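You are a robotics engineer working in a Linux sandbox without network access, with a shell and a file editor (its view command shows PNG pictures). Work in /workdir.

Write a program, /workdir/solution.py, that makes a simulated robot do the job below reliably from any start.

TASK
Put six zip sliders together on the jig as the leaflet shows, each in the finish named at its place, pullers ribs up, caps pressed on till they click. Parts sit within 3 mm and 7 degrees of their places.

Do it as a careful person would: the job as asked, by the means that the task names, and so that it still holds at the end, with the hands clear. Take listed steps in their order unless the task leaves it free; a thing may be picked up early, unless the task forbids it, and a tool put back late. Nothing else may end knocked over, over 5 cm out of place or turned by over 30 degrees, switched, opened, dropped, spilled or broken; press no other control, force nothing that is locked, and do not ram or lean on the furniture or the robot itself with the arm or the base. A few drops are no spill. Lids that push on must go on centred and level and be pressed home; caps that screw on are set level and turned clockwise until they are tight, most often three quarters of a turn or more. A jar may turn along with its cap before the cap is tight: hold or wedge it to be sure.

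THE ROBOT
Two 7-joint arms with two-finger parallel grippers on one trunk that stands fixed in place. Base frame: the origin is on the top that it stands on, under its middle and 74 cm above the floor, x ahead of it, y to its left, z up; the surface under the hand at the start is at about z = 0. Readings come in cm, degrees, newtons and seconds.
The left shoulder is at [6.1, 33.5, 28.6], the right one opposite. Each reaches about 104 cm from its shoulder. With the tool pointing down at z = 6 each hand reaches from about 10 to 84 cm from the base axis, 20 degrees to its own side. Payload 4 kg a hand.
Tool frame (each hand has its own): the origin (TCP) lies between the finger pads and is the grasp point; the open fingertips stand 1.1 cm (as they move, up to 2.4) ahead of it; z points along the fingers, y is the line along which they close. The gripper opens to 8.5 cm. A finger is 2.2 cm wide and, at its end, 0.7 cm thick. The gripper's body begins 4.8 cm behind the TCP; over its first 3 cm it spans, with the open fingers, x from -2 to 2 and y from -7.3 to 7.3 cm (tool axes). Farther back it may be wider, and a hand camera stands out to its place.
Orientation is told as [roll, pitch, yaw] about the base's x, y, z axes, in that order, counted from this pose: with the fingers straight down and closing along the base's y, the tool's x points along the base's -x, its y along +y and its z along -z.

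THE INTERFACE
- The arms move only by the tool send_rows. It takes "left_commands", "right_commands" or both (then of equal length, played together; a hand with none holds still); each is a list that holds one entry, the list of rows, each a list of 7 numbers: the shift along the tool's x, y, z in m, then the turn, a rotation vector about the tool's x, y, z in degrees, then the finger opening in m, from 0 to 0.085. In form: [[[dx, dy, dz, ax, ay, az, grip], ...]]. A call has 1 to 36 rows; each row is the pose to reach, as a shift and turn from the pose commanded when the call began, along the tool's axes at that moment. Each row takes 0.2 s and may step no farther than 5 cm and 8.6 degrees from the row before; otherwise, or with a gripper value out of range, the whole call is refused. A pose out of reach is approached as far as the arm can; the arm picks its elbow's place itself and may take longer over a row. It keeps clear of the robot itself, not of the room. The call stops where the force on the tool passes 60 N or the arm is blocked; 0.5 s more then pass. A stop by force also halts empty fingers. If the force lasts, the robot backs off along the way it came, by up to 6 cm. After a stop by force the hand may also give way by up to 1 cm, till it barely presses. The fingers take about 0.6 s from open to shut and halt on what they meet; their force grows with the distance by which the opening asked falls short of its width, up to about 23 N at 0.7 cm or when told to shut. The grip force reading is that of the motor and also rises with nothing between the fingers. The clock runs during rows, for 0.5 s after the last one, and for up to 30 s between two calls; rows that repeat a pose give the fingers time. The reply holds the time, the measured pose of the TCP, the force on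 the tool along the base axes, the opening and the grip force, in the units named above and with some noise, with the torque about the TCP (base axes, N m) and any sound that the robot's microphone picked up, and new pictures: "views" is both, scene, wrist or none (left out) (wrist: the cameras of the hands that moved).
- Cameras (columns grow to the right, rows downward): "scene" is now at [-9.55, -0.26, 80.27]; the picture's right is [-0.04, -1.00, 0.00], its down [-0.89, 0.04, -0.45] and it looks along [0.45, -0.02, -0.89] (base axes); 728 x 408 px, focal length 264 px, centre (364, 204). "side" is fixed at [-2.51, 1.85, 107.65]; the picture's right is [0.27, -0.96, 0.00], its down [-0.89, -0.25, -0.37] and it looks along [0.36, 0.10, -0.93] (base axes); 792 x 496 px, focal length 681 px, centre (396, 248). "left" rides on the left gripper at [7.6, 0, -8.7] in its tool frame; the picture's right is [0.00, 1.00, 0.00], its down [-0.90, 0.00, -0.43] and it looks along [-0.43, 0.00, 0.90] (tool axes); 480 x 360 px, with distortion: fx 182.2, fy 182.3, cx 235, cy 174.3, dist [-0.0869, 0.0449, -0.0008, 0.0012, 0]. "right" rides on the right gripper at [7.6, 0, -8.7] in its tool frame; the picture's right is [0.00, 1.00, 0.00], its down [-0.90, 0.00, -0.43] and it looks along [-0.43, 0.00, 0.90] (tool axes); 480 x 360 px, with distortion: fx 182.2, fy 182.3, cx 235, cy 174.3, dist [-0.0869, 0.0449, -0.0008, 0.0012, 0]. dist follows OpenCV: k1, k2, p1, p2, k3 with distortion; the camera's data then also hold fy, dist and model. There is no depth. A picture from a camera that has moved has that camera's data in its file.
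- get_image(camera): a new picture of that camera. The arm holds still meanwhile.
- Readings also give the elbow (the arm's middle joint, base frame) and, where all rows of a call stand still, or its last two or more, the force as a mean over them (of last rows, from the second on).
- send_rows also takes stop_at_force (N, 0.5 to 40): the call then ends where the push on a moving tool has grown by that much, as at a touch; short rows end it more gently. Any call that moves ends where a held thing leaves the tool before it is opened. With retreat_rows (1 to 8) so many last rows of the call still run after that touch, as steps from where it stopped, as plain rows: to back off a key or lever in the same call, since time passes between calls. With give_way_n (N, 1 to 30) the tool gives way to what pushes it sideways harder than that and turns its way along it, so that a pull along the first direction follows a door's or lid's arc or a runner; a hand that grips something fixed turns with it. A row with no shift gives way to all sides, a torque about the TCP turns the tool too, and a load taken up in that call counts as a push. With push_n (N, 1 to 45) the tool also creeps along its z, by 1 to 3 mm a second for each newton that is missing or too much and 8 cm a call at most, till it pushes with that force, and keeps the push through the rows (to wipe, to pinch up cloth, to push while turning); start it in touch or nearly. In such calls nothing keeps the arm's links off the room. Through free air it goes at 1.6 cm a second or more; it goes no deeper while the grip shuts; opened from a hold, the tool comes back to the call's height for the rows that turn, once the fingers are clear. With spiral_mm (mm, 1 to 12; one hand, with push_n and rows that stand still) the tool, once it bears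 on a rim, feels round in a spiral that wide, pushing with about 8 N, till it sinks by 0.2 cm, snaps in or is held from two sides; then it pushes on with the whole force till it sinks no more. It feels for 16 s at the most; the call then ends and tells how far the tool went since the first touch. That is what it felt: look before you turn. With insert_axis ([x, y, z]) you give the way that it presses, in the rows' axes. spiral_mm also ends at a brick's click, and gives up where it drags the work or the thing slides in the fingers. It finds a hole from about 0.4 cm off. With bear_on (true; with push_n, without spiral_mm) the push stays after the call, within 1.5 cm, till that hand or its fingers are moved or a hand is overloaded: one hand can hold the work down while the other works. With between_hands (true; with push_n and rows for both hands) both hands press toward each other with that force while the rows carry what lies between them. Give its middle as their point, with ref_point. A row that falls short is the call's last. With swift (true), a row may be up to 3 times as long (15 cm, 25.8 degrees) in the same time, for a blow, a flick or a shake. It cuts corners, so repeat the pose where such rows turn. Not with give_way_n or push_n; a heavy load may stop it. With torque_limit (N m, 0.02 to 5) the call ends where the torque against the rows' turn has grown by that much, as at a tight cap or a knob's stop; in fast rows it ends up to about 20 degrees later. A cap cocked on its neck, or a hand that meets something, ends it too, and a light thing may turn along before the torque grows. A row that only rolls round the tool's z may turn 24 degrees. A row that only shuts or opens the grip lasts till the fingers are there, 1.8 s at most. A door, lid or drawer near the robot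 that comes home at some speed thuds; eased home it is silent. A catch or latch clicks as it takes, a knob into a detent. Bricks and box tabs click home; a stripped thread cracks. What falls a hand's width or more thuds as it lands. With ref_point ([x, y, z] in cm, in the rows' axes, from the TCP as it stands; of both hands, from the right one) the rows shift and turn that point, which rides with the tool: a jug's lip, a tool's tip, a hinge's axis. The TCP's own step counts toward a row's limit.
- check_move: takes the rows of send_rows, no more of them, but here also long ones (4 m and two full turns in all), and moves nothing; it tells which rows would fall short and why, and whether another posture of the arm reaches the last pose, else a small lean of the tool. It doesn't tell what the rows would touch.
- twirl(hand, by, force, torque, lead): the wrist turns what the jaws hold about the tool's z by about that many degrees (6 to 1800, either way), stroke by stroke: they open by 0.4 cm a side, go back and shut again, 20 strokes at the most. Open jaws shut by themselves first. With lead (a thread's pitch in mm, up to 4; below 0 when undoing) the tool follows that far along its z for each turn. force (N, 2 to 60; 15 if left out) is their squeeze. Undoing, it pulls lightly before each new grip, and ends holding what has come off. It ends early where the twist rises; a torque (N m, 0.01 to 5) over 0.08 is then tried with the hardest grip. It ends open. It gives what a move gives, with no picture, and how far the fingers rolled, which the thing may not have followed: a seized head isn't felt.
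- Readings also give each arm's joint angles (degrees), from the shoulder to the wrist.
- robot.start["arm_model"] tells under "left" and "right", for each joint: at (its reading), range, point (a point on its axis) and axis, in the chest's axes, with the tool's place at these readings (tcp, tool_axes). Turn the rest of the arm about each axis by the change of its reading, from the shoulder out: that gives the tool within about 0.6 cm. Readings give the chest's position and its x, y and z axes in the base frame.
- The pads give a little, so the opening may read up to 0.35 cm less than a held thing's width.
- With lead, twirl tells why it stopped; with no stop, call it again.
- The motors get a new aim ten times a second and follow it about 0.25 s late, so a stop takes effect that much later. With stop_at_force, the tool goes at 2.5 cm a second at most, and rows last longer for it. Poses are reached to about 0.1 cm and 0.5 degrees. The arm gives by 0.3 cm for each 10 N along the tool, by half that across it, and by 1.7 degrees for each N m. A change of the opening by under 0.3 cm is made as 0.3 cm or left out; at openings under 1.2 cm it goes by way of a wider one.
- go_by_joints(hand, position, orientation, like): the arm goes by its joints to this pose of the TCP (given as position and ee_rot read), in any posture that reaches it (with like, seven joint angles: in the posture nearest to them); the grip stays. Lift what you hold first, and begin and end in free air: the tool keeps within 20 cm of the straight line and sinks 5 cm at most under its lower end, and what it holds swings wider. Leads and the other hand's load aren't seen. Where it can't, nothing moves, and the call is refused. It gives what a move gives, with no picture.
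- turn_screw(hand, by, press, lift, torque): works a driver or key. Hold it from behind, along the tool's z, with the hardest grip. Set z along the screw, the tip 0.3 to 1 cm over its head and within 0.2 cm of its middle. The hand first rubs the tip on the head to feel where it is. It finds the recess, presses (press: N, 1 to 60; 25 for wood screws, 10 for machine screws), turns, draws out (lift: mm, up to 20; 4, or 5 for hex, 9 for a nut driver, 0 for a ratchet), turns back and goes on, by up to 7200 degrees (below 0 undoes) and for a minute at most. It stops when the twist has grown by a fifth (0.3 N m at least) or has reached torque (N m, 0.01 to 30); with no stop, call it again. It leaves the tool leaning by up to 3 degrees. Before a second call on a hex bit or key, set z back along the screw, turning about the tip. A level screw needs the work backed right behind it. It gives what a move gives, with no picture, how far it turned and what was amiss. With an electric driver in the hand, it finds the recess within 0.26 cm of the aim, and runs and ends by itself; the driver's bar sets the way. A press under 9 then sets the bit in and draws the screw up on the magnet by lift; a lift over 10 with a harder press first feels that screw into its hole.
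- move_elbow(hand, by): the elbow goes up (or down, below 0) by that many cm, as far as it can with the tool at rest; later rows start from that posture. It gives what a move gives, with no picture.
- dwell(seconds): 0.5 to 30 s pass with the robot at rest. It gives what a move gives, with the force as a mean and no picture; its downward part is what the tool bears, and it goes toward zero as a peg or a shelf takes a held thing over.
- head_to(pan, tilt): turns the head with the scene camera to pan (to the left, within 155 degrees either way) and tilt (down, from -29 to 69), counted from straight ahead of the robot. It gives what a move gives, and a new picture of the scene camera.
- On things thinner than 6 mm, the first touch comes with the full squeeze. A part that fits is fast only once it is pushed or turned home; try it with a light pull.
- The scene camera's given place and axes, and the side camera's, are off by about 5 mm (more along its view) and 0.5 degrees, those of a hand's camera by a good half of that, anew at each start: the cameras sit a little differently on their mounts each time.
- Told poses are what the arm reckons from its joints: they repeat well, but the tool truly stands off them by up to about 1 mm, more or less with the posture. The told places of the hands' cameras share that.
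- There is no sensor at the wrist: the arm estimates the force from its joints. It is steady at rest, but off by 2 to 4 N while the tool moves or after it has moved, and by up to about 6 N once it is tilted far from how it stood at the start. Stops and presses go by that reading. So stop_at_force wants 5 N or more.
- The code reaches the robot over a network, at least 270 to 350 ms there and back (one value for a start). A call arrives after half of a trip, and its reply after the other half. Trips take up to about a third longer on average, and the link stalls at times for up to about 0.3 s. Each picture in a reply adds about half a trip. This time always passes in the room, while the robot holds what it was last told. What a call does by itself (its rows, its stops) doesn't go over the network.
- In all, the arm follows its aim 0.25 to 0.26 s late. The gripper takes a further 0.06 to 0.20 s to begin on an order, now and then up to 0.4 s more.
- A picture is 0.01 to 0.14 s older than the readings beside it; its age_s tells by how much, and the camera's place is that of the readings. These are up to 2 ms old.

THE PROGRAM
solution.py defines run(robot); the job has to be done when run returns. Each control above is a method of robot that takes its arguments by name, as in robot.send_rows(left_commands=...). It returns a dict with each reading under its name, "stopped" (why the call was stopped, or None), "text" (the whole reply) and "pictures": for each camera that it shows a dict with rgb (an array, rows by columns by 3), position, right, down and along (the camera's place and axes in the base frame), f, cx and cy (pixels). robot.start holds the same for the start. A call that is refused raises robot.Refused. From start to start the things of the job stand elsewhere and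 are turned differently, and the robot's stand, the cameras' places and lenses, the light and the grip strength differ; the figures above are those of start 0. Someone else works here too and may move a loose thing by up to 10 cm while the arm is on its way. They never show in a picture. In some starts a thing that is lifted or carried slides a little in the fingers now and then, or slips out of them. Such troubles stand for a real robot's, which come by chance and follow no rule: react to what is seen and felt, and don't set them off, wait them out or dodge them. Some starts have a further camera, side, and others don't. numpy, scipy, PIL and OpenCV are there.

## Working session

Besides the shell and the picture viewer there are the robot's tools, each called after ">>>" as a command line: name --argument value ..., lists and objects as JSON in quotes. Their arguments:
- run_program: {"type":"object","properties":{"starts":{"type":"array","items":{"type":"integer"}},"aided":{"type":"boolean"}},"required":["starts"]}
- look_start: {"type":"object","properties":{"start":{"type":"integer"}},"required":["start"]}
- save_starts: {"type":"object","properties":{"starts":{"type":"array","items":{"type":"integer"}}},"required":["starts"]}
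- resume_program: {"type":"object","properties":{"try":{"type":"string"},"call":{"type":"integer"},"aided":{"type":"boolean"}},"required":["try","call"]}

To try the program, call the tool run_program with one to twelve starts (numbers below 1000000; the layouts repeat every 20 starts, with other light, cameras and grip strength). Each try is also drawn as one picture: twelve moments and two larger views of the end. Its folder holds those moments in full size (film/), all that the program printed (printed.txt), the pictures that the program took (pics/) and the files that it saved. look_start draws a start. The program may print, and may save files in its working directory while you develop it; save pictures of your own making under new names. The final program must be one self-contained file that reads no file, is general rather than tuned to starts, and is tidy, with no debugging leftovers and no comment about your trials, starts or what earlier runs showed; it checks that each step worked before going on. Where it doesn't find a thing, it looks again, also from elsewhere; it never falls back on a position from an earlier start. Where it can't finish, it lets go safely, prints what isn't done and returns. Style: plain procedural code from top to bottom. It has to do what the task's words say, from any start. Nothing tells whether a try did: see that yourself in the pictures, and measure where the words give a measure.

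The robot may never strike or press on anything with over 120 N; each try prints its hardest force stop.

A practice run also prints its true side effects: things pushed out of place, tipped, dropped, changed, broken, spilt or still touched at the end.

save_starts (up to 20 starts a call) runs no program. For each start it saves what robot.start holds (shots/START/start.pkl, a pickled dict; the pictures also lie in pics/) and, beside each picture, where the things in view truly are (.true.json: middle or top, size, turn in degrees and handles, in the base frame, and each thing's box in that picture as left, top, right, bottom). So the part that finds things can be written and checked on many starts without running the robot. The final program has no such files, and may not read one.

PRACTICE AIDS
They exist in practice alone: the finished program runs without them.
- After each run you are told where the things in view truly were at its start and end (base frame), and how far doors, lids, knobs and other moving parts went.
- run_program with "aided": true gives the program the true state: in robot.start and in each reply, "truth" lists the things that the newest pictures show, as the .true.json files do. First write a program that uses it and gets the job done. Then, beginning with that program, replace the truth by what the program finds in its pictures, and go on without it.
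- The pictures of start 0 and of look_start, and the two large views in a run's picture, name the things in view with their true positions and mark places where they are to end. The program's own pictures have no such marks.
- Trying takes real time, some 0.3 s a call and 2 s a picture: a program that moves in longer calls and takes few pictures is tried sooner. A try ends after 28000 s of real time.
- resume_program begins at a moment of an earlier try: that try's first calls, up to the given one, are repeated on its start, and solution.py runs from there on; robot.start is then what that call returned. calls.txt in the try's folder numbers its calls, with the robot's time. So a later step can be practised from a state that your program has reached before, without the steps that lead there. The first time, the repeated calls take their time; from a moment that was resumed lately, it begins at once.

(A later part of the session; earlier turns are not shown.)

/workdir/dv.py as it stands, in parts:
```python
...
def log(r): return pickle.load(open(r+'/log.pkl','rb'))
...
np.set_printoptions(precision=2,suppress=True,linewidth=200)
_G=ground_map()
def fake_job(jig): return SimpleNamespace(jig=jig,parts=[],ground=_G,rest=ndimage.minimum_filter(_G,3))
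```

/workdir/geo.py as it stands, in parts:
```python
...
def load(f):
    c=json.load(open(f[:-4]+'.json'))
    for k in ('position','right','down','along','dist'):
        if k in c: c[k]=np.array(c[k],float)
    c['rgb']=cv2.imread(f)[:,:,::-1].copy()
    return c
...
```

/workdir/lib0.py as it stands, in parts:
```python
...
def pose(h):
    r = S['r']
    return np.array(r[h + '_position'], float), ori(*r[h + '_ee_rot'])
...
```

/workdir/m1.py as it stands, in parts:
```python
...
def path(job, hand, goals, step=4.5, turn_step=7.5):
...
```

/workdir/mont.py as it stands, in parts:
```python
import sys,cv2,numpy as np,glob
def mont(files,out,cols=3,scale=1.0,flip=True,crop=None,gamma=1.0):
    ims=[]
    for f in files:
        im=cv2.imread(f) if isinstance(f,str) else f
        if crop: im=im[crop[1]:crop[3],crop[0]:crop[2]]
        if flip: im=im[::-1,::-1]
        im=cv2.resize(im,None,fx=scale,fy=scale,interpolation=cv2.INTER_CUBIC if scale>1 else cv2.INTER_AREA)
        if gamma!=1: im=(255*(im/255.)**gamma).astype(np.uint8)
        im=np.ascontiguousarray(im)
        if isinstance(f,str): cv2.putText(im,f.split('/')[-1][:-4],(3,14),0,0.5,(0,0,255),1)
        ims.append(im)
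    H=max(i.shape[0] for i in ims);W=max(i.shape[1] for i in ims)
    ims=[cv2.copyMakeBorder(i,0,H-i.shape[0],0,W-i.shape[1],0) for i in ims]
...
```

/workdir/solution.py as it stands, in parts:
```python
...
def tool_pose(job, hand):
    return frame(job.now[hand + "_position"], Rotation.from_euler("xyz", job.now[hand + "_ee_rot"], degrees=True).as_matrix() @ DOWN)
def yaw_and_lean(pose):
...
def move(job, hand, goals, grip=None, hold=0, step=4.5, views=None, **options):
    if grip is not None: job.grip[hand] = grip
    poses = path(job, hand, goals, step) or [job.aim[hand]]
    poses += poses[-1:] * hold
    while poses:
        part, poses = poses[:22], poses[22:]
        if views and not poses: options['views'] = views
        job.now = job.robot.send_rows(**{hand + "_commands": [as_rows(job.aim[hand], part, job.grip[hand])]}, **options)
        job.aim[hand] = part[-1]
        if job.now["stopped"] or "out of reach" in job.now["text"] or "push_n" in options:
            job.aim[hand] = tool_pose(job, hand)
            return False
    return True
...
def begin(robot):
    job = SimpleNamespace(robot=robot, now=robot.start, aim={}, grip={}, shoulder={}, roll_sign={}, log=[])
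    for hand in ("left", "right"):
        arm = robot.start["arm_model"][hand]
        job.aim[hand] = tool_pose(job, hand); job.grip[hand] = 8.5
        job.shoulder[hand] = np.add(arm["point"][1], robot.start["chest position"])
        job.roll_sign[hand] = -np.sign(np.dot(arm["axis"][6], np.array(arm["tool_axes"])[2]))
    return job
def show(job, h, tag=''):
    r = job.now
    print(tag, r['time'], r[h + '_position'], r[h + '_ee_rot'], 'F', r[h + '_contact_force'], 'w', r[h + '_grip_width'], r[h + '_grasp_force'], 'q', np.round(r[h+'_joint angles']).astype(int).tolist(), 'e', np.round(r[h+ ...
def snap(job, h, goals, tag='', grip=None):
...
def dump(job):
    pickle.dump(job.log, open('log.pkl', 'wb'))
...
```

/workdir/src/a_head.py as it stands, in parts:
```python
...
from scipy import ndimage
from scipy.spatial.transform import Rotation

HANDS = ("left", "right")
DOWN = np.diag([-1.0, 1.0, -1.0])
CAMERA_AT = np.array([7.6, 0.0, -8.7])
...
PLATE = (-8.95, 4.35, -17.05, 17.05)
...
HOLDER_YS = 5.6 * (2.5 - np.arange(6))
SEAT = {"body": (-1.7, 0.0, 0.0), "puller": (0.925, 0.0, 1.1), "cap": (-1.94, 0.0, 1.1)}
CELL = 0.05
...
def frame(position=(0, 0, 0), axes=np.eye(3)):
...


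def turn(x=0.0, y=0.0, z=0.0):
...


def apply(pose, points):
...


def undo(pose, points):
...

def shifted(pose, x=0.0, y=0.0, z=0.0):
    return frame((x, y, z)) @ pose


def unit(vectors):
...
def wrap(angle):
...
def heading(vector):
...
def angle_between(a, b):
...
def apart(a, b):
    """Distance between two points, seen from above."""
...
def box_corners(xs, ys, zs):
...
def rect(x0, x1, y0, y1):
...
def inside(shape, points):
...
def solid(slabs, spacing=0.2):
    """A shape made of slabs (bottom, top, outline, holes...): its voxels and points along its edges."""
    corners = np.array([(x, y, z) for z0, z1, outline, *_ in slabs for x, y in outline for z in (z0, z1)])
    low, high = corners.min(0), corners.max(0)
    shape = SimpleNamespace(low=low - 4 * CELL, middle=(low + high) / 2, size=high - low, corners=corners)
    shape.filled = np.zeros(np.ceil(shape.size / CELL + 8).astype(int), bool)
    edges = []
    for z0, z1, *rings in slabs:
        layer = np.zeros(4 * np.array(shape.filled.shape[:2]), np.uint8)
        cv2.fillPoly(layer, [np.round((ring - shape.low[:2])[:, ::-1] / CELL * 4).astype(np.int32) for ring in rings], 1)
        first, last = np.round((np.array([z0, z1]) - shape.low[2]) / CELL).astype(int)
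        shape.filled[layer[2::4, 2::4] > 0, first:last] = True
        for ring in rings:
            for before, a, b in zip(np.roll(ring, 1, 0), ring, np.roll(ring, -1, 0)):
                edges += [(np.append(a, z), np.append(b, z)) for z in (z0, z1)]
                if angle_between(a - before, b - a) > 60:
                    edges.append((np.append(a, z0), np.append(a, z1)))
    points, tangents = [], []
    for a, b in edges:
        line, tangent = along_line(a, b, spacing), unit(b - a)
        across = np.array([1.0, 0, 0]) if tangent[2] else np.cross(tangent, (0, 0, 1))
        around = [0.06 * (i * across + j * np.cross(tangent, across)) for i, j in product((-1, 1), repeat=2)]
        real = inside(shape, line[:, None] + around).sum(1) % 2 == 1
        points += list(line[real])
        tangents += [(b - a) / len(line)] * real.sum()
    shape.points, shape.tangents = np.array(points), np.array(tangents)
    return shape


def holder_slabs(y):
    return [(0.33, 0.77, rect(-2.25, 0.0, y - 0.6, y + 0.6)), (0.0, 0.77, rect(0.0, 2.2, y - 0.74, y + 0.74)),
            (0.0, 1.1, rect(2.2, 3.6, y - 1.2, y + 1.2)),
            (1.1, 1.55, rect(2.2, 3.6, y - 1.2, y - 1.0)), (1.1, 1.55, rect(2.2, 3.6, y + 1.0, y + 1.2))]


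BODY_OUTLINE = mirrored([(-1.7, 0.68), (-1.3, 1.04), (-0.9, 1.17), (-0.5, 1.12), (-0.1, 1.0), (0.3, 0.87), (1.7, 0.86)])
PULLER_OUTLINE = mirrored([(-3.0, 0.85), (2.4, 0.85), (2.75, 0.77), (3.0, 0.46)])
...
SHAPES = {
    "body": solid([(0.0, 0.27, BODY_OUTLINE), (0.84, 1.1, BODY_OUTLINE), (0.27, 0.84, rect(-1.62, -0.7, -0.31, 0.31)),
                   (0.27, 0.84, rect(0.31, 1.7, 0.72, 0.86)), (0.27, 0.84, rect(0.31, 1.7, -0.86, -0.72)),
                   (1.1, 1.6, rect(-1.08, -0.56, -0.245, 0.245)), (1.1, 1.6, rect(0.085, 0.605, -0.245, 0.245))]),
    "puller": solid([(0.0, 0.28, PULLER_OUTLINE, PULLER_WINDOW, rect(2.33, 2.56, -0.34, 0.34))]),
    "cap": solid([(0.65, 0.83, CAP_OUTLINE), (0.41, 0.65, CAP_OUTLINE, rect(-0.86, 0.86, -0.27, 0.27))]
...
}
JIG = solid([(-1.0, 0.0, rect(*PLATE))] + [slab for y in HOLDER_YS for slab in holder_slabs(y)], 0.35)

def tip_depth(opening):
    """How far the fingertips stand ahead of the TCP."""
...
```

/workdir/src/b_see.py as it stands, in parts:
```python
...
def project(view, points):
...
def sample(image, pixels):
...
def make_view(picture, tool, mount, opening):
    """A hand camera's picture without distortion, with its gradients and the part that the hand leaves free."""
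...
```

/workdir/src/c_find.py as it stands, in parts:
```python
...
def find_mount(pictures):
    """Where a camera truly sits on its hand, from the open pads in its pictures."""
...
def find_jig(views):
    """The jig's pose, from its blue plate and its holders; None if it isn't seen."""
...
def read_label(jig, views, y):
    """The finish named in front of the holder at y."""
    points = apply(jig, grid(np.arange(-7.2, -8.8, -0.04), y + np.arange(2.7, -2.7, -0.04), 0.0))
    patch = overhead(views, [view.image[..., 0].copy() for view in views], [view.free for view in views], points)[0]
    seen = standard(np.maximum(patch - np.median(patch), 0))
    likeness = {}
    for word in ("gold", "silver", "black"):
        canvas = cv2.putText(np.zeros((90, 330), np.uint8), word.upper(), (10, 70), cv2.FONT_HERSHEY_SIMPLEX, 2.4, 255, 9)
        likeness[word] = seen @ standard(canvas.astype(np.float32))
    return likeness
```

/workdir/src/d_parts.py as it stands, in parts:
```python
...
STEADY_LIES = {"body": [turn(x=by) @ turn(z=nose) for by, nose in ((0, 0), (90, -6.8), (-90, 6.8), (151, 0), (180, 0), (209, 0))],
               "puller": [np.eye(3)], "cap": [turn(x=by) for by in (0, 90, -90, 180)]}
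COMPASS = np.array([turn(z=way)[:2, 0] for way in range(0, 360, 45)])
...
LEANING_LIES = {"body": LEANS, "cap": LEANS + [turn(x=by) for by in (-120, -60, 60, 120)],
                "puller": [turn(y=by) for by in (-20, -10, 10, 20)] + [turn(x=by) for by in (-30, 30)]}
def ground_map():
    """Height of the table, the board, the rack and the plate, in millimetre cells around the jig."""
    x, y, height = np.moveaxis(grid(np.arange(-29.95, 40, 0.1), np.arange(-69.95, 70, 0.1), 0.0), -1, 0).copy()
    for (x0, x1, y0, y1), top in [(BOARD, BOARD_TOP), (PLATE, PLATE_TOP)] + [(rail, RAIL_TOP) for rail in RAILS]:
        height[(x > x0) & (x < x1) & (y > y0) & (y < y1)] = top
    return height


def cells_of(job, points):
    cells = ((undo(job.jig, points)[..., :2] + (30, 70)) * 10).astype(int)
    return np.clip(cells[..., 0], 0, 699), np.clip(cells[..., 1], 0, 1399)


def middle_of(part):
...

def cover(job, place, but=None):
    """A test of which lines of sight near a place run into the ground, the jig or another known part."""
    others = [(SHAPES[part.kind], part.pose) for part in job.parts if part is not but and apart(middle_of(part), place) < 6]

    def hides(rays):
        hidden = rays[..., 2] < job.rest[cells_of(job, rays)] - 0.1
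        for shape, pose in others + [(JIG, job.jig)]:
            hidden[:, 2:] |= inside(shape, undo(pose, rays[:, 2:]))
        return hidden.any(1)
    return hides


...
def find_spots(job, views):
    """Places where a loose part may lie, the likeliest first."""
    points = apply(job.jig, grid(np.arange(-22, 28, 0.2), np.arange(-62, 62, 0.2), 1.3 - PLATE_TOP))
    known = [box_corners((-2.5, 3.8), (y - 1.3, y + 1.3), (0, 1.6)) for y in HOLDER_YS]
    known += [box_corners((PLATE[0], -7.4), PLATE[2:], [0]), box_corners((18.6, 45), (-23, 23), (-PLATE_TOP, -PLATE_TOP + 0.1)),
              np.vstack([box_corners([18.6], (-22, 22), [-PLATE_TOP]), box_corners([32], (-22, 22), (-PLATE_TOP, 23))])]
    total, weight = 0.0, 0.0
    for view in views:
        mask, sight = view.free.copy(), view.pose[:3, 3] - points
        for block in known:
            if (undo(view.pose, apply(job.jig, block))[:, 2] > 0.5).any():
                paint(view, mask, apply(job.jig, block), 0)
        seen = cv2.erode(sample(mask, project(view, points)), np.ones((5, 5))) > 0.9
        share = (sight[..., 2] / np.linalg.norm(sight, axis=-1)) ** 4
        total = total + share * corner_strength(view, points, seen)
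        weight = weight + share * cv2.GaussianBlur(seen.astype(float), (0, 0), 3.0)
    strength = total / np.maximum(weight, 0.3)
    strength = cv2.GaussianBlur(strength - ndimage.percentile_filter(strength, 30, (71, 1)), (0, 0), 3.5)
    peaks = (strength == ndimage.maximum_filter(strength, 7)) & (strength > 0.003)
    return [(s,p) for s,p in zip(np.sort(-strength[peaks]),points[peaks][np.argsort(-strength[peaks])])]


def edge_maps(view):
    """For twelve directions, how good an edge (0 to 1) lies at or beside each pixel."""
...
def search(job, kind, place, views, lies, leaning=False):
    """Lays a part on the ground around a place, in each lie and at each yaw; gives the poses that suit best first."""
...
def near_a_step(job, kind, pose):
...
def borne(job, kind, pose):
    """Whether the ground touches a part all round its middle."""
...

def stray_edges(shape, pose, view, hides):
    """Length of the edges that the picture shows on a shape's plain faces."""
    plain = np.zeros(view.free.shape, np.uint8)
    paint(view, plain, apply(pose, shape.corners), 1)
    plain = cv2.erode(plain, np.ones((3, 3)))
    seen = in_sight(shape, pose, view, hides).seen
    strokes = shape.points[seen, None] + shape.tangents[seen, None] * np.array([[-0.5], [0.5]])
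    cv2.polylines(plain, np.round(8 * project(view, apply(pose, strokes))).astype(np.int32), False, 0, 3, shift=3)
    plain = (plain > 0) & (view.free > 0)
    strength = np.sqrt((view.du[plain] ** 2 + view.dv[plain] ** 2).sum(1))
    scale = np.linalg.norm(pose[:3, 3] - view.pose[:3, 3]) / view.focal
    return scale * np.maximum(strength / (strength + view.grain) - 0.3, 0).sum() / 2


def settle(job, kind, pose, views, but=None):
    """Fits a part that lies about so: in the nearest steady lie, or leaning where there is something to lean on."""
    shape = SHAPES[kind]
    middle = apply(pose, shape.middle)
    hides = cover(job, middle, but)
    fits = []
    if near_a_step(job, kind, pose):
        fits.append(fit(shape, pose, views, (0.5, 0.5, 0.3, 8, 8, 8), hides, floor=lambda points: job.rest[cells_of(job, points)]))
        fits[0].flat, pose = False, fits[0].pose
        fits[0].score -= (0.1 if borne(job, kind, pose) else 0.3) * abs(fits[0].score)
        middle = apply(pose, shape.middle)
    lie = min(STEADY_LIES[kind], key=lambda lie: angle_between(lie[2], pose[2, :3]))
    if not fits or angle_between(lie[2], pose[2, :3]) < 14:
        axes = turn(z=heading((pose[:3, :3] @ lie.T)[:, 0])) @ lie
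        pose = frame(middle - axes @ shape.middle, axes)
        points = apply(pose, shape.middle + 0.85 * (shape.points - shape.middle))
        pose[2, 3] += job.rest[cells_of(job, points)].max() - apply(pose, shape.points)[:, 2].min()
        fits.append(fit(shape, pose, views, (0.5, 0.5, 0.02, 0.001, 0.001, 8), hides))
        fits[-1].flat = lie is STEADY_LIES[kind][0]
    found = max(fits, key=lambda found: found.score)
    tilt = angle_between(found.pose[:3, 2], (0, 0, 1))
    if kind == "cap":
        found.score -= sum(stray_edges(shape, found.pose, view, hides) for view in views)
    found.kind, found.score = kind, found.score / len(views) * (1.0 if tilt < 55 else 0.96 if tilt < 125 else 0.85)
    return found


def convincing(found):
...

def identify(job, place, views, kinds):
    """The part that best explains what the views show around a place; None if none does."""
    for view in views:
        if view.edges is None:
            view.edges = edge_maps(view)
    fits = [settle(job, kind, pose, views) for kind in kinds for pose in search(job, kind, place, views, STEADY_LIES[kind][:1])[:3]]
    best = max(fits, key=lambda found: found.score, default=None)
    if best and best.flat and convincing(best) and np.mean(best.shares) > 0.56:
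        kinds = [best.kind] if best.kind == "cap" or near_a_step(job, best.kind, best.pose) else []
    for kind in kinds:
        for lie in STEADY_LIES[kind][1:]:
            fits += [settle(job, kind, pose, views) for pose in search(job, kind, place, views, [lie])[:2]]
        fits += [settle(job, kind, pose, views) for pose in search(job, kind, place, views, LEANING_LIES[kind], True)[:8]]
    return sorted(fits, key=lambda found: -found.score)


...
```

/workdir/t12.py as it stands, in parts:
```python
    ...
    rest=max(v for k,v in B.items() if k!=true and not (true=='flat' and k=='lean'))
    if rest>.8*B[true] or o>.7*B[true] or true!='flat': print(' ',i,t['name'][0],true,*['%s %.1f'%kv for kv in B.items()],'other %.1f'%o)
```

```bash
cd /workdir && python - <<'E'
s=open('src/d_parts.py').read()
a=s.index("def stray_edges"); b=s.index("def settle")
s=s[:a]+'''def hollow_shade(pose, views):
    """How much darker (0 to 1) the pictures are where a cap in this pose would show its hollow."""
    cap, shades = SHAPES["cap"], []
    hollow = box_corners(np.arange(-0.7, 0.71, 0.1), (-0.12, 0, 0.12), (0.15, 0.28))
    skin = box_corners(np.arange(-0.8, 0.81, 0.1), (-0.2, 0, 0.2), (0.3, 0.5, 0.7))
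    for view in views:
        toward = unit(undo(pose, view.pose[:3, 3]) - cap.middle) * np.arange(0.05, 1.3, 0.05)[:, None]
        bare = hollow[~inside(cap, hollow[:, None] + toward).any(1)]
        walled = skin[inside(cap, skin[:, None] + toward).sum(1) > 1]
        if len(bare) > 5 and len(walled) > 5:
            dark, light = (np.median(sample(view.image, project(view, apply(pose, points)))[:, 0]) + 5 for points in (bare, walled))
            shades.append(1 - dark / light)
    return np.clip(np.mean(shades), 0, 1) if shades else 0.0


'''+s[b:]
s=s.replace('''    if kind == "cap":
        found.score -= sum(stray_edges(shape, found.pose, view, hides) for view in views)
''','''    if kind == "cap" and tilt > 55:
        found.shade = hollow_shade(found.pose, views)
        found.score *= 0.92 + 0.7 * found.shade
''')
open('src/d_parts.py','w').write(s)
s=open('t12.py').read()
s=s.replace("'other %.1f'%o","'other %.1f'%o,[round(float(f.shade),2) for f in F if hasattr(f,'shade')][:2]")
open('t12.py','w').write(s)
E
time timeout 560 python t11.py | grep -v OK|grep BAD; python t12.py | awk '/^cap/{p=1} /^body/{p=0} p'
python - <<'E'
import sys,os; sys.path.insert(0,'/workdir'); os.chdir('/workdir')
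from dv import *
R=pickle.load(open('ident.pkl','rb'))
import warnings; warnings.simplefilter('ignore')
D={}
for r,t,F,dt in R:
    c=np.log(F[0].colour+4)
    for name,k in (('table',1),('board',2)):
        d=c[:,0]-c[:,k]; d=np.nanmedian(d,axis=0)
        D.setdefault((name,t['name'].split()[0]),[]).append((d.mean(),d[0]-d[2]))
    d=np.nanmedian(c[:,0],axis=0); D.setdefault(('abs',t['name'].split()[0]),[]).append((d.mean(),d[0]-d[2]))
for k in sorted(D): print(k,len(D[k]),np.nanpercentile(np.array(D[k]),(0,10,50,90,100),axis=0).T.round(2).tolist())
E
```

```text
68 start32 s  cap 0 BAD cap [0.15 0.05 0.36] -1 18 2.4 [0.51 0.48 0.67]
cap
  6 g flat flat 2.2 lean 0.0 side 1.7 down 1.3 other -0.5 [0.15, 0.15]
  17 b side flat 1.9 lean 0.9 side 2.5 down 1.1 other 0.2 [0.6, 0.6]
  36 g flat flat 1.9 lean 0.0 side 1.5 down 1.3 other -0.9 [0.09, 0.09]
  38 s flat flat 2.6 lean 0.0 side 2.1 down 1.3 other -0.3 [0.23, 0.23]
  47 b side flat 2.7 lean 0.8 side 3.4 down 1.7 other 0.2 [0.5, 0.5]
  56 g flat flat 2.5 lean 0.0 side 2.1 down 1.3 other -1.1 [0.15, 0.15]
  76 g flat flat 2.6 lean 0.0 side 2.2 down 1.7 other -1.4 [0.03, 0.04]
  77 b lean flat -0.0 lean 1.8 side 0.3 down 0.2 other -0.8 [0.0, 0.0]
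  78 s flat flat 2.9 lean 0.0 side 2.4 down 1.7 other 0.2 [0.13, 0.12]
  86 g flat flat 2.0 lean 0.0 side 1.7 down 1.2 other -1.1 [0.15, 0.15]
  87 b flat flat 2.2 lean 0.0 side 1.8 down 1.2 other -0.4 [0.08, 0.08]
  96 b flat flat 2.7 lean 0.0 side 2.2 down 1.6 other -1.2 [0.0, 0.0]
  97 s lean flat 2.0 lean 3.2 side 2.0 down 1.1 other 0.3 [0.02, 0.01]
('abs', 'black') 40 [[2.85, 3.52, 3.8, 4.11, 4.56], [-0.11, -0.03, 0.11, 0.21, 0.25]]
('abs', 'gold') 30 [[4.04, 4.34, 4.63, 4.93, 5.14], [0.98, 1.29, 1.55, 1.71, 1.86]]
('abs', 'silver') 29 [[4.77, 4.95, 5.21, 5.41, 5.47], [-0.04, -0.02, 0.08, 0.17, 0.21]]
('board', 'black') 40 [[-2.06, -1.26, -0.97, -0.73, -0.29], [-0.53, -0.51, -0.46, -0.4, -0.2]]
('board', 'gold') 30 [[-0.57, -0.41, -0.22, 0.16, 0.4], [0.31, 0.76, 0.99, 1.13, 1.22]]
('board', 'silver') 29 [[-0.11, 0.11, 0.41, 0.62, 0.79], [-0.6, -0.51, -0.46, -0.44, -0.41]]
('table', 'black') 40 [[-1.97, -1.42, -1.14, -0.67, -0.39], [-0.46, -0.22, 0.01, 0.06, 0.18]]
('table', 'gold') 30 [[-0.71, -0.61, -0.22, 0.15, 0.38], [0.84, 1.1, 1.44, 1.65, 1.7]]
('table', 'silver') 29 [[-0.24, 0.03, 0.34, 0.55, 0.69], [-0.4, -0.07, 0.04, 0.05, 0.07]]
real	0m59.900s
user	1m41.711s
sys	0m2.421s
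```

```bash
cd /workdir && python - <<'E'
s=open('src/a_head.py').read()
s=s.replace("from scipy.spatial.transform","from scipy.optimize import linear_sum_assignment\nfrom scipy.spatial.transform")
s=s.replace("""    corners = np.array([(x, y, z) for z0, z1, outline, *_ in slabs for x, y in outline for z in (z0, z1)])
""","""    blocks = [np.array([(x, y, z) for x, y in outline for z in (z0, z1)]) for z0, z1, outline, *_ in slabs]
    corners = np.vstack(blocks)
""").replace("size=high - low, corners=corners)","size=high - low, blocks=blocks)")
a=s.index("def holder_slabs"); b=s.index("BODY_OUTLINE = ")
s=s[:a]+'''def holder_slabs(y):
    return [(0.33, 0.77, rect(-2.25, 0.0, y - 0.6, y + 0.6)), (0.0, 0.77, rect(0.0, 2.2, y - 0.74, y + 0.74)),
            (0.0, 1.1, rect(2.2, 3.6, y - 1.2, y + 1.2)),
            (1.1, 1.55, rect(2.2, 3.6, y - 1.2, y - 1.0)), (1.1, 1.55, rect(2.2, 3.6, y + 1.0, y + 1.2))]


'''+s[b:]
s=s.replace("JIG = solid(","HOLDERS = solid([slab for y in (-5.6, 0, 5.6) for slab in holder_slabs(y)], 0.25)\nJIG = solid(")
s=s.replace('''SEAT = {"body": (-1.7, 0.0, 0.0), "puller": (0.925, 0.0, 1.1), "cap": (-1.94, 0.0, 1.1)}''','''KINDS = ("body", "puller", "cap")
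SEAT = {"body": (-1.7, 0.0, 0.0), "puller": (0.925, 0.0, 1.1), "cap": (-1.94, 0.0, 1.1)}''')
s=s.replace('''def shifted(''','''def apply_all(poses, points):
    return poses[:, None, :3, 3] + points @ poses[:, :3, :3].transpose(0, 2, 1)


def shifted(''')
open('src/a_head.py','w').write(s)

s=open('src/c_find.py').read()
s=s.replace("    return likeness\n","    print(y, {k: round(float(v), 2) for k, v in likeness.items()})  #dev\n    return max(likeness, key=likeness.get)\n")
open('src/c_find.py','w').write(s)

s=open('src/d_parts.py').read()
s=s.replace("hidden = rays[..., 2] < job.rest[cells_of(job, rays)] - 0.1","hidden = rays[..., 2] < GROUND[cells_of(job, rays)] - 0.2")
s=s.replace("    return height\n\n\ndef cells_of","    return height\n\n\nGROUND = ground_map()\n\n\ndef cells_of")
s=s.replace("def cover(job",'''def height_map(job, parts):
    """The ground with the holders and these parts on it."""
    height = GROUND.copy()
    blocks = [apply(job.jig, block) for block in JIG.blocks[1:]]
    blocks += [apply(part.pose, block) for part in parts for block in SHAPES[part.kind].blocks]
    for block in sorted(blocks, key=lambda block: block[:, 2].max()):
        cv2.fillConvexPoly(height, cv2.convexHull(np.column_stack(cells_of(job, block)[::-1]).astype(np.int32)), block[:, 2].max())
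    return np.maximum(height, GROUND)


def note_supports(job):
    """Notes what a loose part can rest on."""
    job.rest = cv2.erode(height_map(job, [part for part in job.parts if part.seated]), np.ones((3, 3)))


def cover(job''')
s=s.replace("""    return [(s,p) for s,p in zip(np.sort(-strength[peaks]),points[peaks][np.argsort(-strength[peaks])])]""","""    return sorted(zip(strength[peaks], points[peaks]), key=lambda spot: -spot[0])""")
s=s.replace('"""Places where a loose part may lie, the likeliest first."""','"""Places where a loose part may lie, each with its strength, the strongest first."""')
s=s.replace("""    known += [box_corners((PLATE[0], -7.4)""","""    known += [box_corners((PLATE[1] - 0.3, PLATE[1]), (side * 16.7, side * PLATE[3]), (-1, 0)) for side in (-1, 1)]
    known += [box_corners((PLATE[0], -7.4)""")
s=s.replace("(0.1 if borne(job, kind, pose) else 0.3)","(0.16 if borne(job, kind, pose) else 0.3)")
s=s.replace("""        found.shade = hollow_shade(found.pose, views)
        found.score *= 0.92 + 0.7 * found.shade
""","""        found.score *= 0.92 + 0.7 * hollow_shade(found.pose, views)
""")
a=s.index("def identify")
s=s[:a]+'''def overlaps(job, found, but):
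    shape = SHAPES[found.kind]
    core = apply(found.pose, shape.middle + 0.7 * (shape.points - shape.middle))
    for part in job.parts:
        if part is not but and apart(middle_of(part), core[0]) < 7:
            other = SHAPES[part.kind]
            if (np.abs(undo(part.pose, core) - other.middle) < 0.42 * other.size).all(1).mean() > 0.25:
                return True
    return False


def identify(job, place, views, kinds, but=None):
    """The part that best explains what the views show around a place; None if none does."""
    def fits_for(kind, lies, count, leaning=False):
        fits = [settle(job, kind, pose, views, but) for pose in search(job, kind, place, views, lies, leaning)[:count]]
        return [found for found in fits if convincing(found) and not overlaps(job, found, but)]

    for view in views:
        if view.edges is None:
            view.edges = edge_maps(view)
    fits = [found for kind in kinds for found in fits_for(kind, STEADY_LIES[kind][:1], 4)]
    best = max(fits, key=lambda found: found.score, default=None)
    if best and best.flat and np.mean(best.shares) > 0.56:
        kinds = [best.kind] if best.kind == "cap" or (best.kind == "body" and near_a_step(job, "body", best.pose)) else []
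    for kind in kinds:
        fits += [found for lie in STEADY_LIES[kind][1:] for found in fits_for(kind, [lie], 2)]
        fits += fits_for(kind, LEANING_LIES[kind], 8, True)
    return max(fits, key=lambda found: found.score, default=None)


def colour_of(found, views):
    """How bright and how yellow a part looks."""
    shape = SHAPES[found.kind]
    cells = shape.low + (np.argwhere(shape.filled[::3, ::3, ::3]) * 3 + 0.5) * CELL
    points = apply(found.pose, shape.middle + 0.75 * (cells - shape.middle))
    colours = []
    for view in views:
        pixels = project(view, points)
        pixels = pixels[sample(view.free, pixels) > 0.9]
        if len(pixels) > 10:
            colour = np.log(np.median(sample(view.rgb, pixels), axis=0) + 4.0)
            colours.append((colour.mean() - np.log(np.median(view.image[view.free > 0, 0]) + 4.0), colour[0] - colour[2]))
    return np.median(colours, axis=0) if colours else np.zeros(2)


def name_finishes(job):
    """Shares the finishes that are still wanted out among the loose parts, by their colours."""
    for kind in KINDS:
        loose = [part for part in job.parts if part.kind == kind and not part.seated]
        wanted = [place.finish for place in job.places if kind not in place.parts]
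        costs = np.zeros((len(loose), len(wanted)))
        for row, part in enumerate(loose):
            bright, yellow = part.colour
            part.finish = None
            costs[row] = [{"gold": 0.6 - 2 * yellow, "silver": -0.25 - bright, "black": 0.25 + bright}[finish] for finish in wanted]
        for row, column in zip(*linear_sum_assignment(costs)):
            loose[row].finish = wanted[column]
'''
open('src/d_parts.py','w').write(s)
E
cat > src/e_move.py <<'E'


# ---------------------------------------------------------------- moving the arms

CLEAR_HEIGHT = 5.2
HAND_BALLS = np.array([(0, 0, z, 4.6) for z in (-9.5, -14, -19, -25, -31)] + [(7.6, 0, -9.5, 2.8), (6, 0, -13.5, 2.8)]
                      + [(x, side * y, z, radius) for side in (-1, 1)
                         for x, y, z, radius in ((0, 1.5, 0, 1.6), (0, 4.2, -2, 1.6), (0, 5.2, -5.5, 2.1), (4, 2, -17.5, 4))])


def hand_at(position, yaw, pitch=0.0):
    """A tool pose: fingers down, turned by yaw, with the camera's side raised by pitch."""
    return frame(position, turn(z=yaw) @ turn(y=pitch) @ DOWN)


def tool_pose(job, hand):
    axes = Rotation.from_euler("xyz", job.now[hand + "_ee_rot"], degrees=True).as_matrix() @ DOWN
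    return frame(job.now[hand + "_position"], axes)


def yaw_and_lean(pose):
    axis = np.cross([0, 0, -1], pose[:3, 2])
    lean = unit(axis) * angle_between(pose[:3, 2], (0, 0, -1))
    return heading((turn(*-lean) @ pose[:3, :3] @ DOWN)[:, 0]), lean


def wrist_rolls(job, hand, poses):
    """How far the wrist is rolled from the middle of its range at each pose."""
    x, z = poses[:, :3, 0], poses[:, :3, 2]
    out = poses[:, :3, 3] - 31 * z - job.shoulder[hand]
    return wrap(heading((x + z * x[:, 2:] / (1 - z[:, 2:])).T) - heading(out.T))


def room(job, hand, poses):
    """Least clearance at each pose: from the robot's own columns, the leaflet and the ends of the arm's reach."""
    centres, radii = apply_all(poses, HAND_BALLS[:, :3]), HAND_BALLS[:, 3]
    reach = np.linalg.norm(poses[:, :3, 3] - 31 * poses[:, :3, 2] - job.shoulder[hand], axis=1)
    gaps = [reach - 25.0, 71.5 - reach, 30 + np.sign(job.shoulder[hand][1]) * poses[:, 1, 3]]
    for (x, y, _), radius in [(shoulder, 5.5) for shoulder in job.shoulder.values()] + [((0, 0, 0), 8.0)]:
        gaps.append((np.hypot(centres[..., 0] - x, centres[..., 1] - y) - radii - radius).min(1))
    if job.jig is not None:
        x, y, z = np.moveaxis(undo(job.jig, centres), -1, 0)
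        gaps.append((np.maximum.reduce([0.858 * (19.1 - x) + 0.513 * (z + 1.2), np.abs(y) - 21.5, z - 25.5]) - radii).min(1))
    return np.min(gaps, axis=0)


def strain(job, hand, poses):
    """How awkward each pose is for an arm: about 0 if easy, over 100 if it can't be done."""
    rolls, gaps = np.abs(wrist_rolls(job, hand, poses)), room(job, hand, poses)
    leans = np.degrees(np.arccos(np.clip(-poses[:, 2, 2], -1, 1)))
    return (leans / 12 + (rolls / 100) ** 3 + np.maximum(2.5 - gaps, 0)
            + 100 * (gaps < 0.5) + 100 * (rolls > 140))


def path(job, hand, goals, step=4.5):
    """Poses, one for each row, through the goals; the hand turns the way that its wrist has room for."""
    at, joints = job.aim[hand], job.now[hand + "_joint angles"]
    felt = job.roll_sign[hand] * (joints[4] + joints[6])
    roll = felt + wrap(wrist_rolls(job, hand, at[None])[0] - felt)
    poses = []
    for goal in goals:
        (yaw, lean), (goal_yaw, goal_lean) = yaw_and_lean(at), yaw_and_lean(goal)
        by, goal_roll = wrap(goal_yaw - yaw), wrist_rolls(job, hand, goal[None])[0]
        if abs(by) > 30:
            by = goal_roll - roll + wrap(by - goal_roll + roll)
        roll += by + wrap(goal_roll - roll - by)
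        shift = goal[:3, 3] - at[:3, 3]
        count = math.ceil(max(np.linalg.norm(shift) / step, (abs(by) + np.linalg.norm(goal_lean - lean)) / 7.5) - 1e-3)
        for share in np.arange(1, count + 1) / max(count, 1):
            axes = turn(*(lean + share * (goal_lean - lean))) @ turn(z=yaw + share * by) @ DOWN
            poses.append(frame(at[:3, 3] + share * shift, axes))
        at = goal
    return poses


def move(job, hand, goals=(), opening=None, hold=0, step=4.5, touching=False, **options):
    """Takes a hand through the goals; gives False if it was stopped on the way.

    A hand that ends up touching nothing is then taken to be where it reads, which corrects its next move.
    """
    if opening is not None:
        job.opening[hand] = opening
    poses = path(job, hand, goals, step) or [job.aim[hand]]
    poses += poses[-1:] * hold
    while poses:
        now, poses = poses[:22], poses[22:]
        rows = [[*pose[:3, 3] / 100, *Rotation.from_matrix(pose[:3, :3]).as_rotvec(degrees=True), job.opening[hand] / 100]
                for pose in np.linalg.inv(job.aim[hand]) @ np.array(now)]
        extras = {name: value for name, value in options.items() if name != "views" or not poses}
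        job.now = job.robot.send_rows(**{hand + "_commands": [np.array(rows).tolist()]}, **extras)
        log_call(job, hand, now[-1])  #dev
        stopped = bool(job.now["stopped"]) or "out of reach" in job.now["text"]
        job.aim[hand] = now[-1] if (poses or touching) and not stopped else tool_pose(job, hand)
        if stopped:
            return False
    return True


def raised(job, hand, pose):
    """The pose, lifted if need be till the fingers and what they hold pass over everything on the table."""
    points = box_corners((-1.1, 1.1), (-2.5, 2.5), [2.4])
    if job.held is not None:
        points = np.vstack([points, apply(np.linalg.inv(job.held.grip), SHAPES[job.held.kind].points)])
    return shifted(pose, z=max(0.0, CLEAR_HEIGHT - apply(pose, points)[:, 2].min()))


def route(job, hand, goal):
    """Goals that lead up, across and down to a pose, round the robot's columns and the leaflet."""
    first, last = raised(job, hand, job.aim[hand]), raised(job, hand, goal)
    side = np.sign(job.shoulder[hand][1])
    stops = [(x, side * y, z) for z in (8, 16) for x, y in ((36, 26), (34, 12), (30, 0), (40, 38), (28, 12))]
    ways = [[]] + [[frame(stop, end[:3, :3])] for stop in stops for end in (last, first)]
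    ways += [[frame(stop, first[:3, :3]), frame(stop, last[:3, :3])] for stop in stops]
    need, gaps = min(0.8, *room(job, hand, np.array([first, last]))) - 0.05, []
    for way in ways:
        gaps.append(room(job, hand, np.array([first] + path(job, hand, [first, *way, last]))).min())
        if gaps[-1] > need:
            break
    return [first, *ways[np.argmax(gaps)], last, goal]


def park(job, hand):
    side = np.sign(job.shoulder[hand][1])
    goal = hand_at((36, side * 48, 28), 180 + side * 20)
    for _ in range(3):
        if np.linalg.norm(job.aim[hand][:3, 3] - goal[:3, 3]) > 3:
            move(job, hand, route(job, hand, goal))


def travel(job, hand, goal, opening=None, **options):
    """Takes a hand to a pose in free air, with the other one out of its way."""
    park(job, HANDS[hand == "left"])
    clear = raised(job, hand, job.aim[hand])
    if opening not in (None, job.opening[hand]) and clear[2, 3] > job.aim[hand][2, 3] + 1.0:
        move(job, hand, [clear])
    return move(job, hand, route(job, hand, goal), opening, **options)


def width(job, hand):
    return job.now[hand + "_grip_width"]


def photograph(job, hand, goal, opening=None):
    """A view from a pose of the hand."""
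    if not travel(job, hand, goal, opening, hold=3, views="wrist"):
        move(job, hand, hold=2, views="wrist")
    log_picture(job, hand)  #dev
    return make_view(job.now["pictures"][hand], tool_pose(job, hand), job.mount[hand], width(job, hand))


def lookouts(job, hand, point, height):
    """Three poses from which the camera sees a point from three sides, and how awkward they are."""
    out = point - job.shoulder[hand]
    across, sets = unit(np.cross((0, 0, 1), out)), []
    for lean, yaw in product((0, 12, 24, 36), range(0, 360, 20)):
        axes = turn(*(across * lean)) @ turn(z=yaw) @ DOWN
        eyes = point + height * np.array([(0.07, -0.33, 1), (0.07, 0.33, 1), (-0.44, 0, 1)]) @ turn(z=yaw).T
        sets.append([raised(job, hand, frame(eye - axes @ CAMERA_AT, axes)) for eye in eyes])
    poses, lens = np.array(sets).reshape(-1, 4, 4), job.lens[hand]
    around = apply_all(np.linalg.inv(poses), point + box_corners((-1.7, 0, 1.7), (-1.7, 0, 1.7), [0]))
    costs = strain(job, hand, poses) + 12 * (sample(lens.free, project(lens, around)) < 0.9).mean(1)
    costs += 0.004 * np.abs(wrist_rolls(job, hand, poses) - wrist_rolls(job, hand, job.aim[hand][None]))
    costs = costs.reshape(-1, 3).mean(1)
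    return sets[costs.argmin()], costs.min()


def look_at(job, point, hand=None, height=14.5):
    """Three views of a point, by the given hand or else the one that does it best; gives the hand and the views."""
    point = np.array([point[0], point[1], job.rest[cells_of(job, np.array(point))] + 0.8])
    if hand is None:
        near, far = HANDS if point[1] > job.jig[1, 3] - 15.5 * (point[0] > job.jig[0, 3] + 7) else HANDS[::-1]
        hand = far if lookouts(job, far, point, height)[1] + 4 < lookouts(job, near, point, height)[1] else near
    return hand, [photograph(job, hand, pose, 8.5) for pose in lookouts(job, hand, point, height)[0]]
E
cat > src/f_stock.py <<'E'


# ---------------------------------------------------------------- keeping track of the parts

def survey_poses(job, hand):
    side = np.sign(job.shoulder[hand][1])
    return [hand_at((x, side * y, 20), 180) for x, y in ((42, 38), (21, 38), (21, 13), (42, 13))]


def survey(job):
    return [photograph(job, hand, pose, 8.5) for hand in HANDS for pose in survey_poses(job, hand)]


def missing(job):
    return [kind for kind in KINDS if sum(part.kind == kind for part in job.parts) < len(job.places)]


def from_known_parts(job, spot):
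    return min([apart(apply(part.pose, SHAPES[part.kind].points).T, spot).min() for part in job.parts], default=9.0)


def examine(job, spots, margin):
    """Looks closely at the spots that no known part explains, till no part is missing."""
    looked_at = None
    for spot in spots:
        if not missing(job):
            break
        if from_known_parts(job, spot) < margin:
            continue
        if looked_at is None or apart(spot, looked_at) > 4.5:
            (hand, views), looked_at = look_at(job, spot), spot
        x, y, _ = undo(job.jig, spot)
        kinds = KINDS if "puller" in missing(job) and (abs(y) < 18 or margin < 0.5) else ("body", "cap")
        found = identify(job, spot, views, kinds)
        log_found(job, "examine", spot, found)  #dev
        if found:
            job.parts.append(SimpleNamespace(kind=found.kind, pose=found.pose, flat=found.flat, colour=colour_of(found, views),
                                             hand=hand, views=views, seated=False, failures=0))
    name_finishes(job)


def take_stock(job, views):
    """Finds the missing parts, beginning with the plainest spots in these views."""
    spots = find_spots(job, views)
    plain = [spot for strength, spot in spots if strength > 0.012]
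    examine(job, sorted(plain, key=lambda spot: -spot[1]), 0.9)
    examine(job, [spot for _, spot in spots[:60]], 0.35)


def lose(job, part, places):
    """Gives up a part's known pose and looks for it: around these places, then everywhere."""
    job.parts = [other for other in job.parts if other is not part]
    print("lost", part.kind, np.round(places, 1).tolist())  #dev
    for place in places:
        if missing(job):
            spots = find_spots(job, look_at(job, place, height=23)[1])
            examine(job, [spot for strength, spot in spots if strength > 0.008 and apart(spot, place) < 13][:12], 0.45)
    if missing(job):
        examine(job, [places[0] + (x, y, 0) for x, y in [(0, 0), *2.8 * COMPASS]], 0.0)
    if missing(job):
        take_stock(job, survey(job))
    name_finishes(job)


def look_again(job, part, hand=None):
    """Measures afresh how a loose part lies; gives False if it isn't there any more."""
    hand, views = look_at(job, middle_of(part), hand)
    found = identify(job, middle_of(part), views, [part.kind], part)
    log_found(job, "again", middle_of(part), found)  #dev
    if found:
        part.pose, part.flat, part.hand, part.views = found.pose, found.flat, hand, views
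    else:
        lose(job, part, [middle_of(part)])
    return bool(found)
E
cat > src/g_plan.py <<'E'


# ---------------------------------------------------------------- choosing grips

FACES = {"body": [(1, 1.72, box_corners(np.linspace(0.4, 1.65, 6), [0], np.linspace(0.05, 1.05, 6))),
                  (0, 3.4, box_corners([0], np.linspace(-0.65, 0.65, 6), np.linspace(0.05, 1.05, 6)))],
         "cap": [(1, 0.88, box_corners(np.linspace(-0.95, 0.95, 8), [0], np.linspace(0.1, 0.7, 5))),
                 (0, 2.06, box_corners([0], np.linspace(-0.36, 0.36, 5), np.linspace(0.1, 0.7, 5)))],
         "puller": []}
BODY_BULGE = box_corners((-1.2, -0.8, -0.4, 0.0, 0.2), [0], (0.1, 0.5, 1.0))
TIPPING = {"body": 48, "puller": 40, "cap": 30}
ENTRY_X = -5.6


def finger_points(opening, held_width):
    """Points on the hand's lower side, as the fingers go from an opening to a width."""
    points = []
    for gap in np.linspace(held_width + 0.35, opening, 3):
        points.append(box_corners(np.linspace(-1.1, 1.1, 8), gap / 2 + np.array([0.02, 0.4, 0.8]), [tip_depth(gap)]))
    tip, half = tip_depth(opening), opening / 2
    points += [box_corners((-1.1, 1.1), (half, half + 0.8), tip - np.array([0.4, 0.8, 1.3, 2.0, 3.0])),
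               box_corners((-0.8, 0, 0.8), [half + 1.1], [tip - 0.7]), box_corners((-0.9, 0, 0.9), [half + 1.7], [tip - 2.0]),
               box_corners((-1.6, 0, 1.6), [half + 3.4], [tip - 3.5]), box_corners((-2.1, 2.1), (1, 3, 5, 7.4), [-4.8]),
               box_corners((-4.0, 4.0), (1, 3), (-7.0, -9.5)), box_corners([9.5], [2.0], (-7.5, -10.0))]
    points = np.vstack(points)
    return np.vstack([points, points * (1, -1, 1)])


def obstacles(job, but):
    """Height maps of all but one part: with a tight margin round each thing, and with a wide one."""
    height = height_map(job, [part for part in job.parts if part is not but])
    return [cv2.dilate(height, cv2.getStructuringElement(cv2.MORPH_ELLIPSE, (size, size))) for size in (3, 9)]


def headroom(job, height, poses, points):
    points = apply_all(poses, points)
    return (points[..., 2] - height[cells_of(job, points)]).min(1)


def on_pad_corner(point, yaw, pitch, held_width):
    """The tool pose that puts the lower corner of the pads at a point."""
    axes = hand_at((0, 0, 0), yaw, pitch)[:3, :3]
    return frame(point - axes @ (math.copysign(1.1, -pitch), 0, tip_depth(held_width)), axes)


def fitting_grips(kind):
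    """Grips (tool poses in the part's frame) that leave room to fit a part on the jig, each with its width and cost."""
    if kind == "body":
        return [(hand_at((1.5, 0, 2.58), yaw), 1.72, 0.0) for yaw in (180, 0)]
    if kind == "cap":
        return [(hand_at((0, 0, 2.61), yaw), 0.88, 0.0) for yaw in (180, 0)]
    return [(on_pad_corner(np.array([x, 0, -depth]), yaw, pitch, 1.7), 1.7, cost + 0.85 - x)
            for yaw, pitch in ((180, -15), (0, 15)) for x in (0.85, 0.3) for depth, cost in ((0.35, 0.0), (0.2, 2.0), (-0.12, 6.0))]


def carrying_grips(part):
    """Grips across a part's flat faces, at any pitch, each with its width and cost."""
    grips = []
    for (axis, held_width, face), sign in product(FACES[part.kind], (1, -1)):
        closing, up = sign * np.eye(3)[axis], part.pose[2, :3]
        if abs(closing @ up) > 0.7:
            continue
        down = unit(closing * (closing @ up) - up)
        for pitch in range(-40, 41, 10):
            ahead = turn(*(closing * pitch)) @ down
            axes = np.column_stack([np.cross(closing, ahead), closing, ahead])
            for shift, depth in product(np.arange(-1.2, 1.3, 0.3), np.arange(-0.1, 0.8, 0.15)):
                grip = frame(face.mean(0) + axes @ (shift, 0, depth - tip_depth(held_width)), axes)
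                covered = [(np.abs(x) < 1.05) & (z < tip_depth(held_width) - 0.05)
                           for x, _, z in (undo(grip, face).T, undo(grip, BODY_BULGE).T)]
                if covered[0].mean() > 0.45 and not (part.kind == "body" and axis == 1 and covered[1].any()):
                    grips.append((grip, held_width, 7 * (1 - covered[0].mean()) + 0.4 * abs(shift) + 0.5 * (axis == 0)))
    return grips


def ways_to_take(job, part, grips, maps):
    """Those of the grips that the fingers have room for, each with a pose, an opening and a cost."""
    ways = []
    for held_width in {grip[1] for grip in grips}:
        group = [grip for grip in grips if grip[1] == held_width]
        aligned = part.pose @ np.array([grip[0] for grip in group])
        for skew in (0,) if part.flat else (0, 12, -12, 24, -24):
            poses = aligned @ frame((0, 0, 2.0), turn(x=skew)) @ frame((0, 0, -2.0))
            costs = []
            openings = held_width + np.array([1.6, 1.1, 0.65])
            for opening, cost in zip(openings, (0.0, 0.7, 2.5)):
                points = finger_points(opening, held_width)
                tight, wide = (np.minimum(headroom(job, height, poses, points), headroom(job, height, poses, points - (0, 0, 1.0)))
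                               for height in maps)
                costs.append(cost + 100 * (tight < 0.08) + 3.0 * (wide < 0.05))
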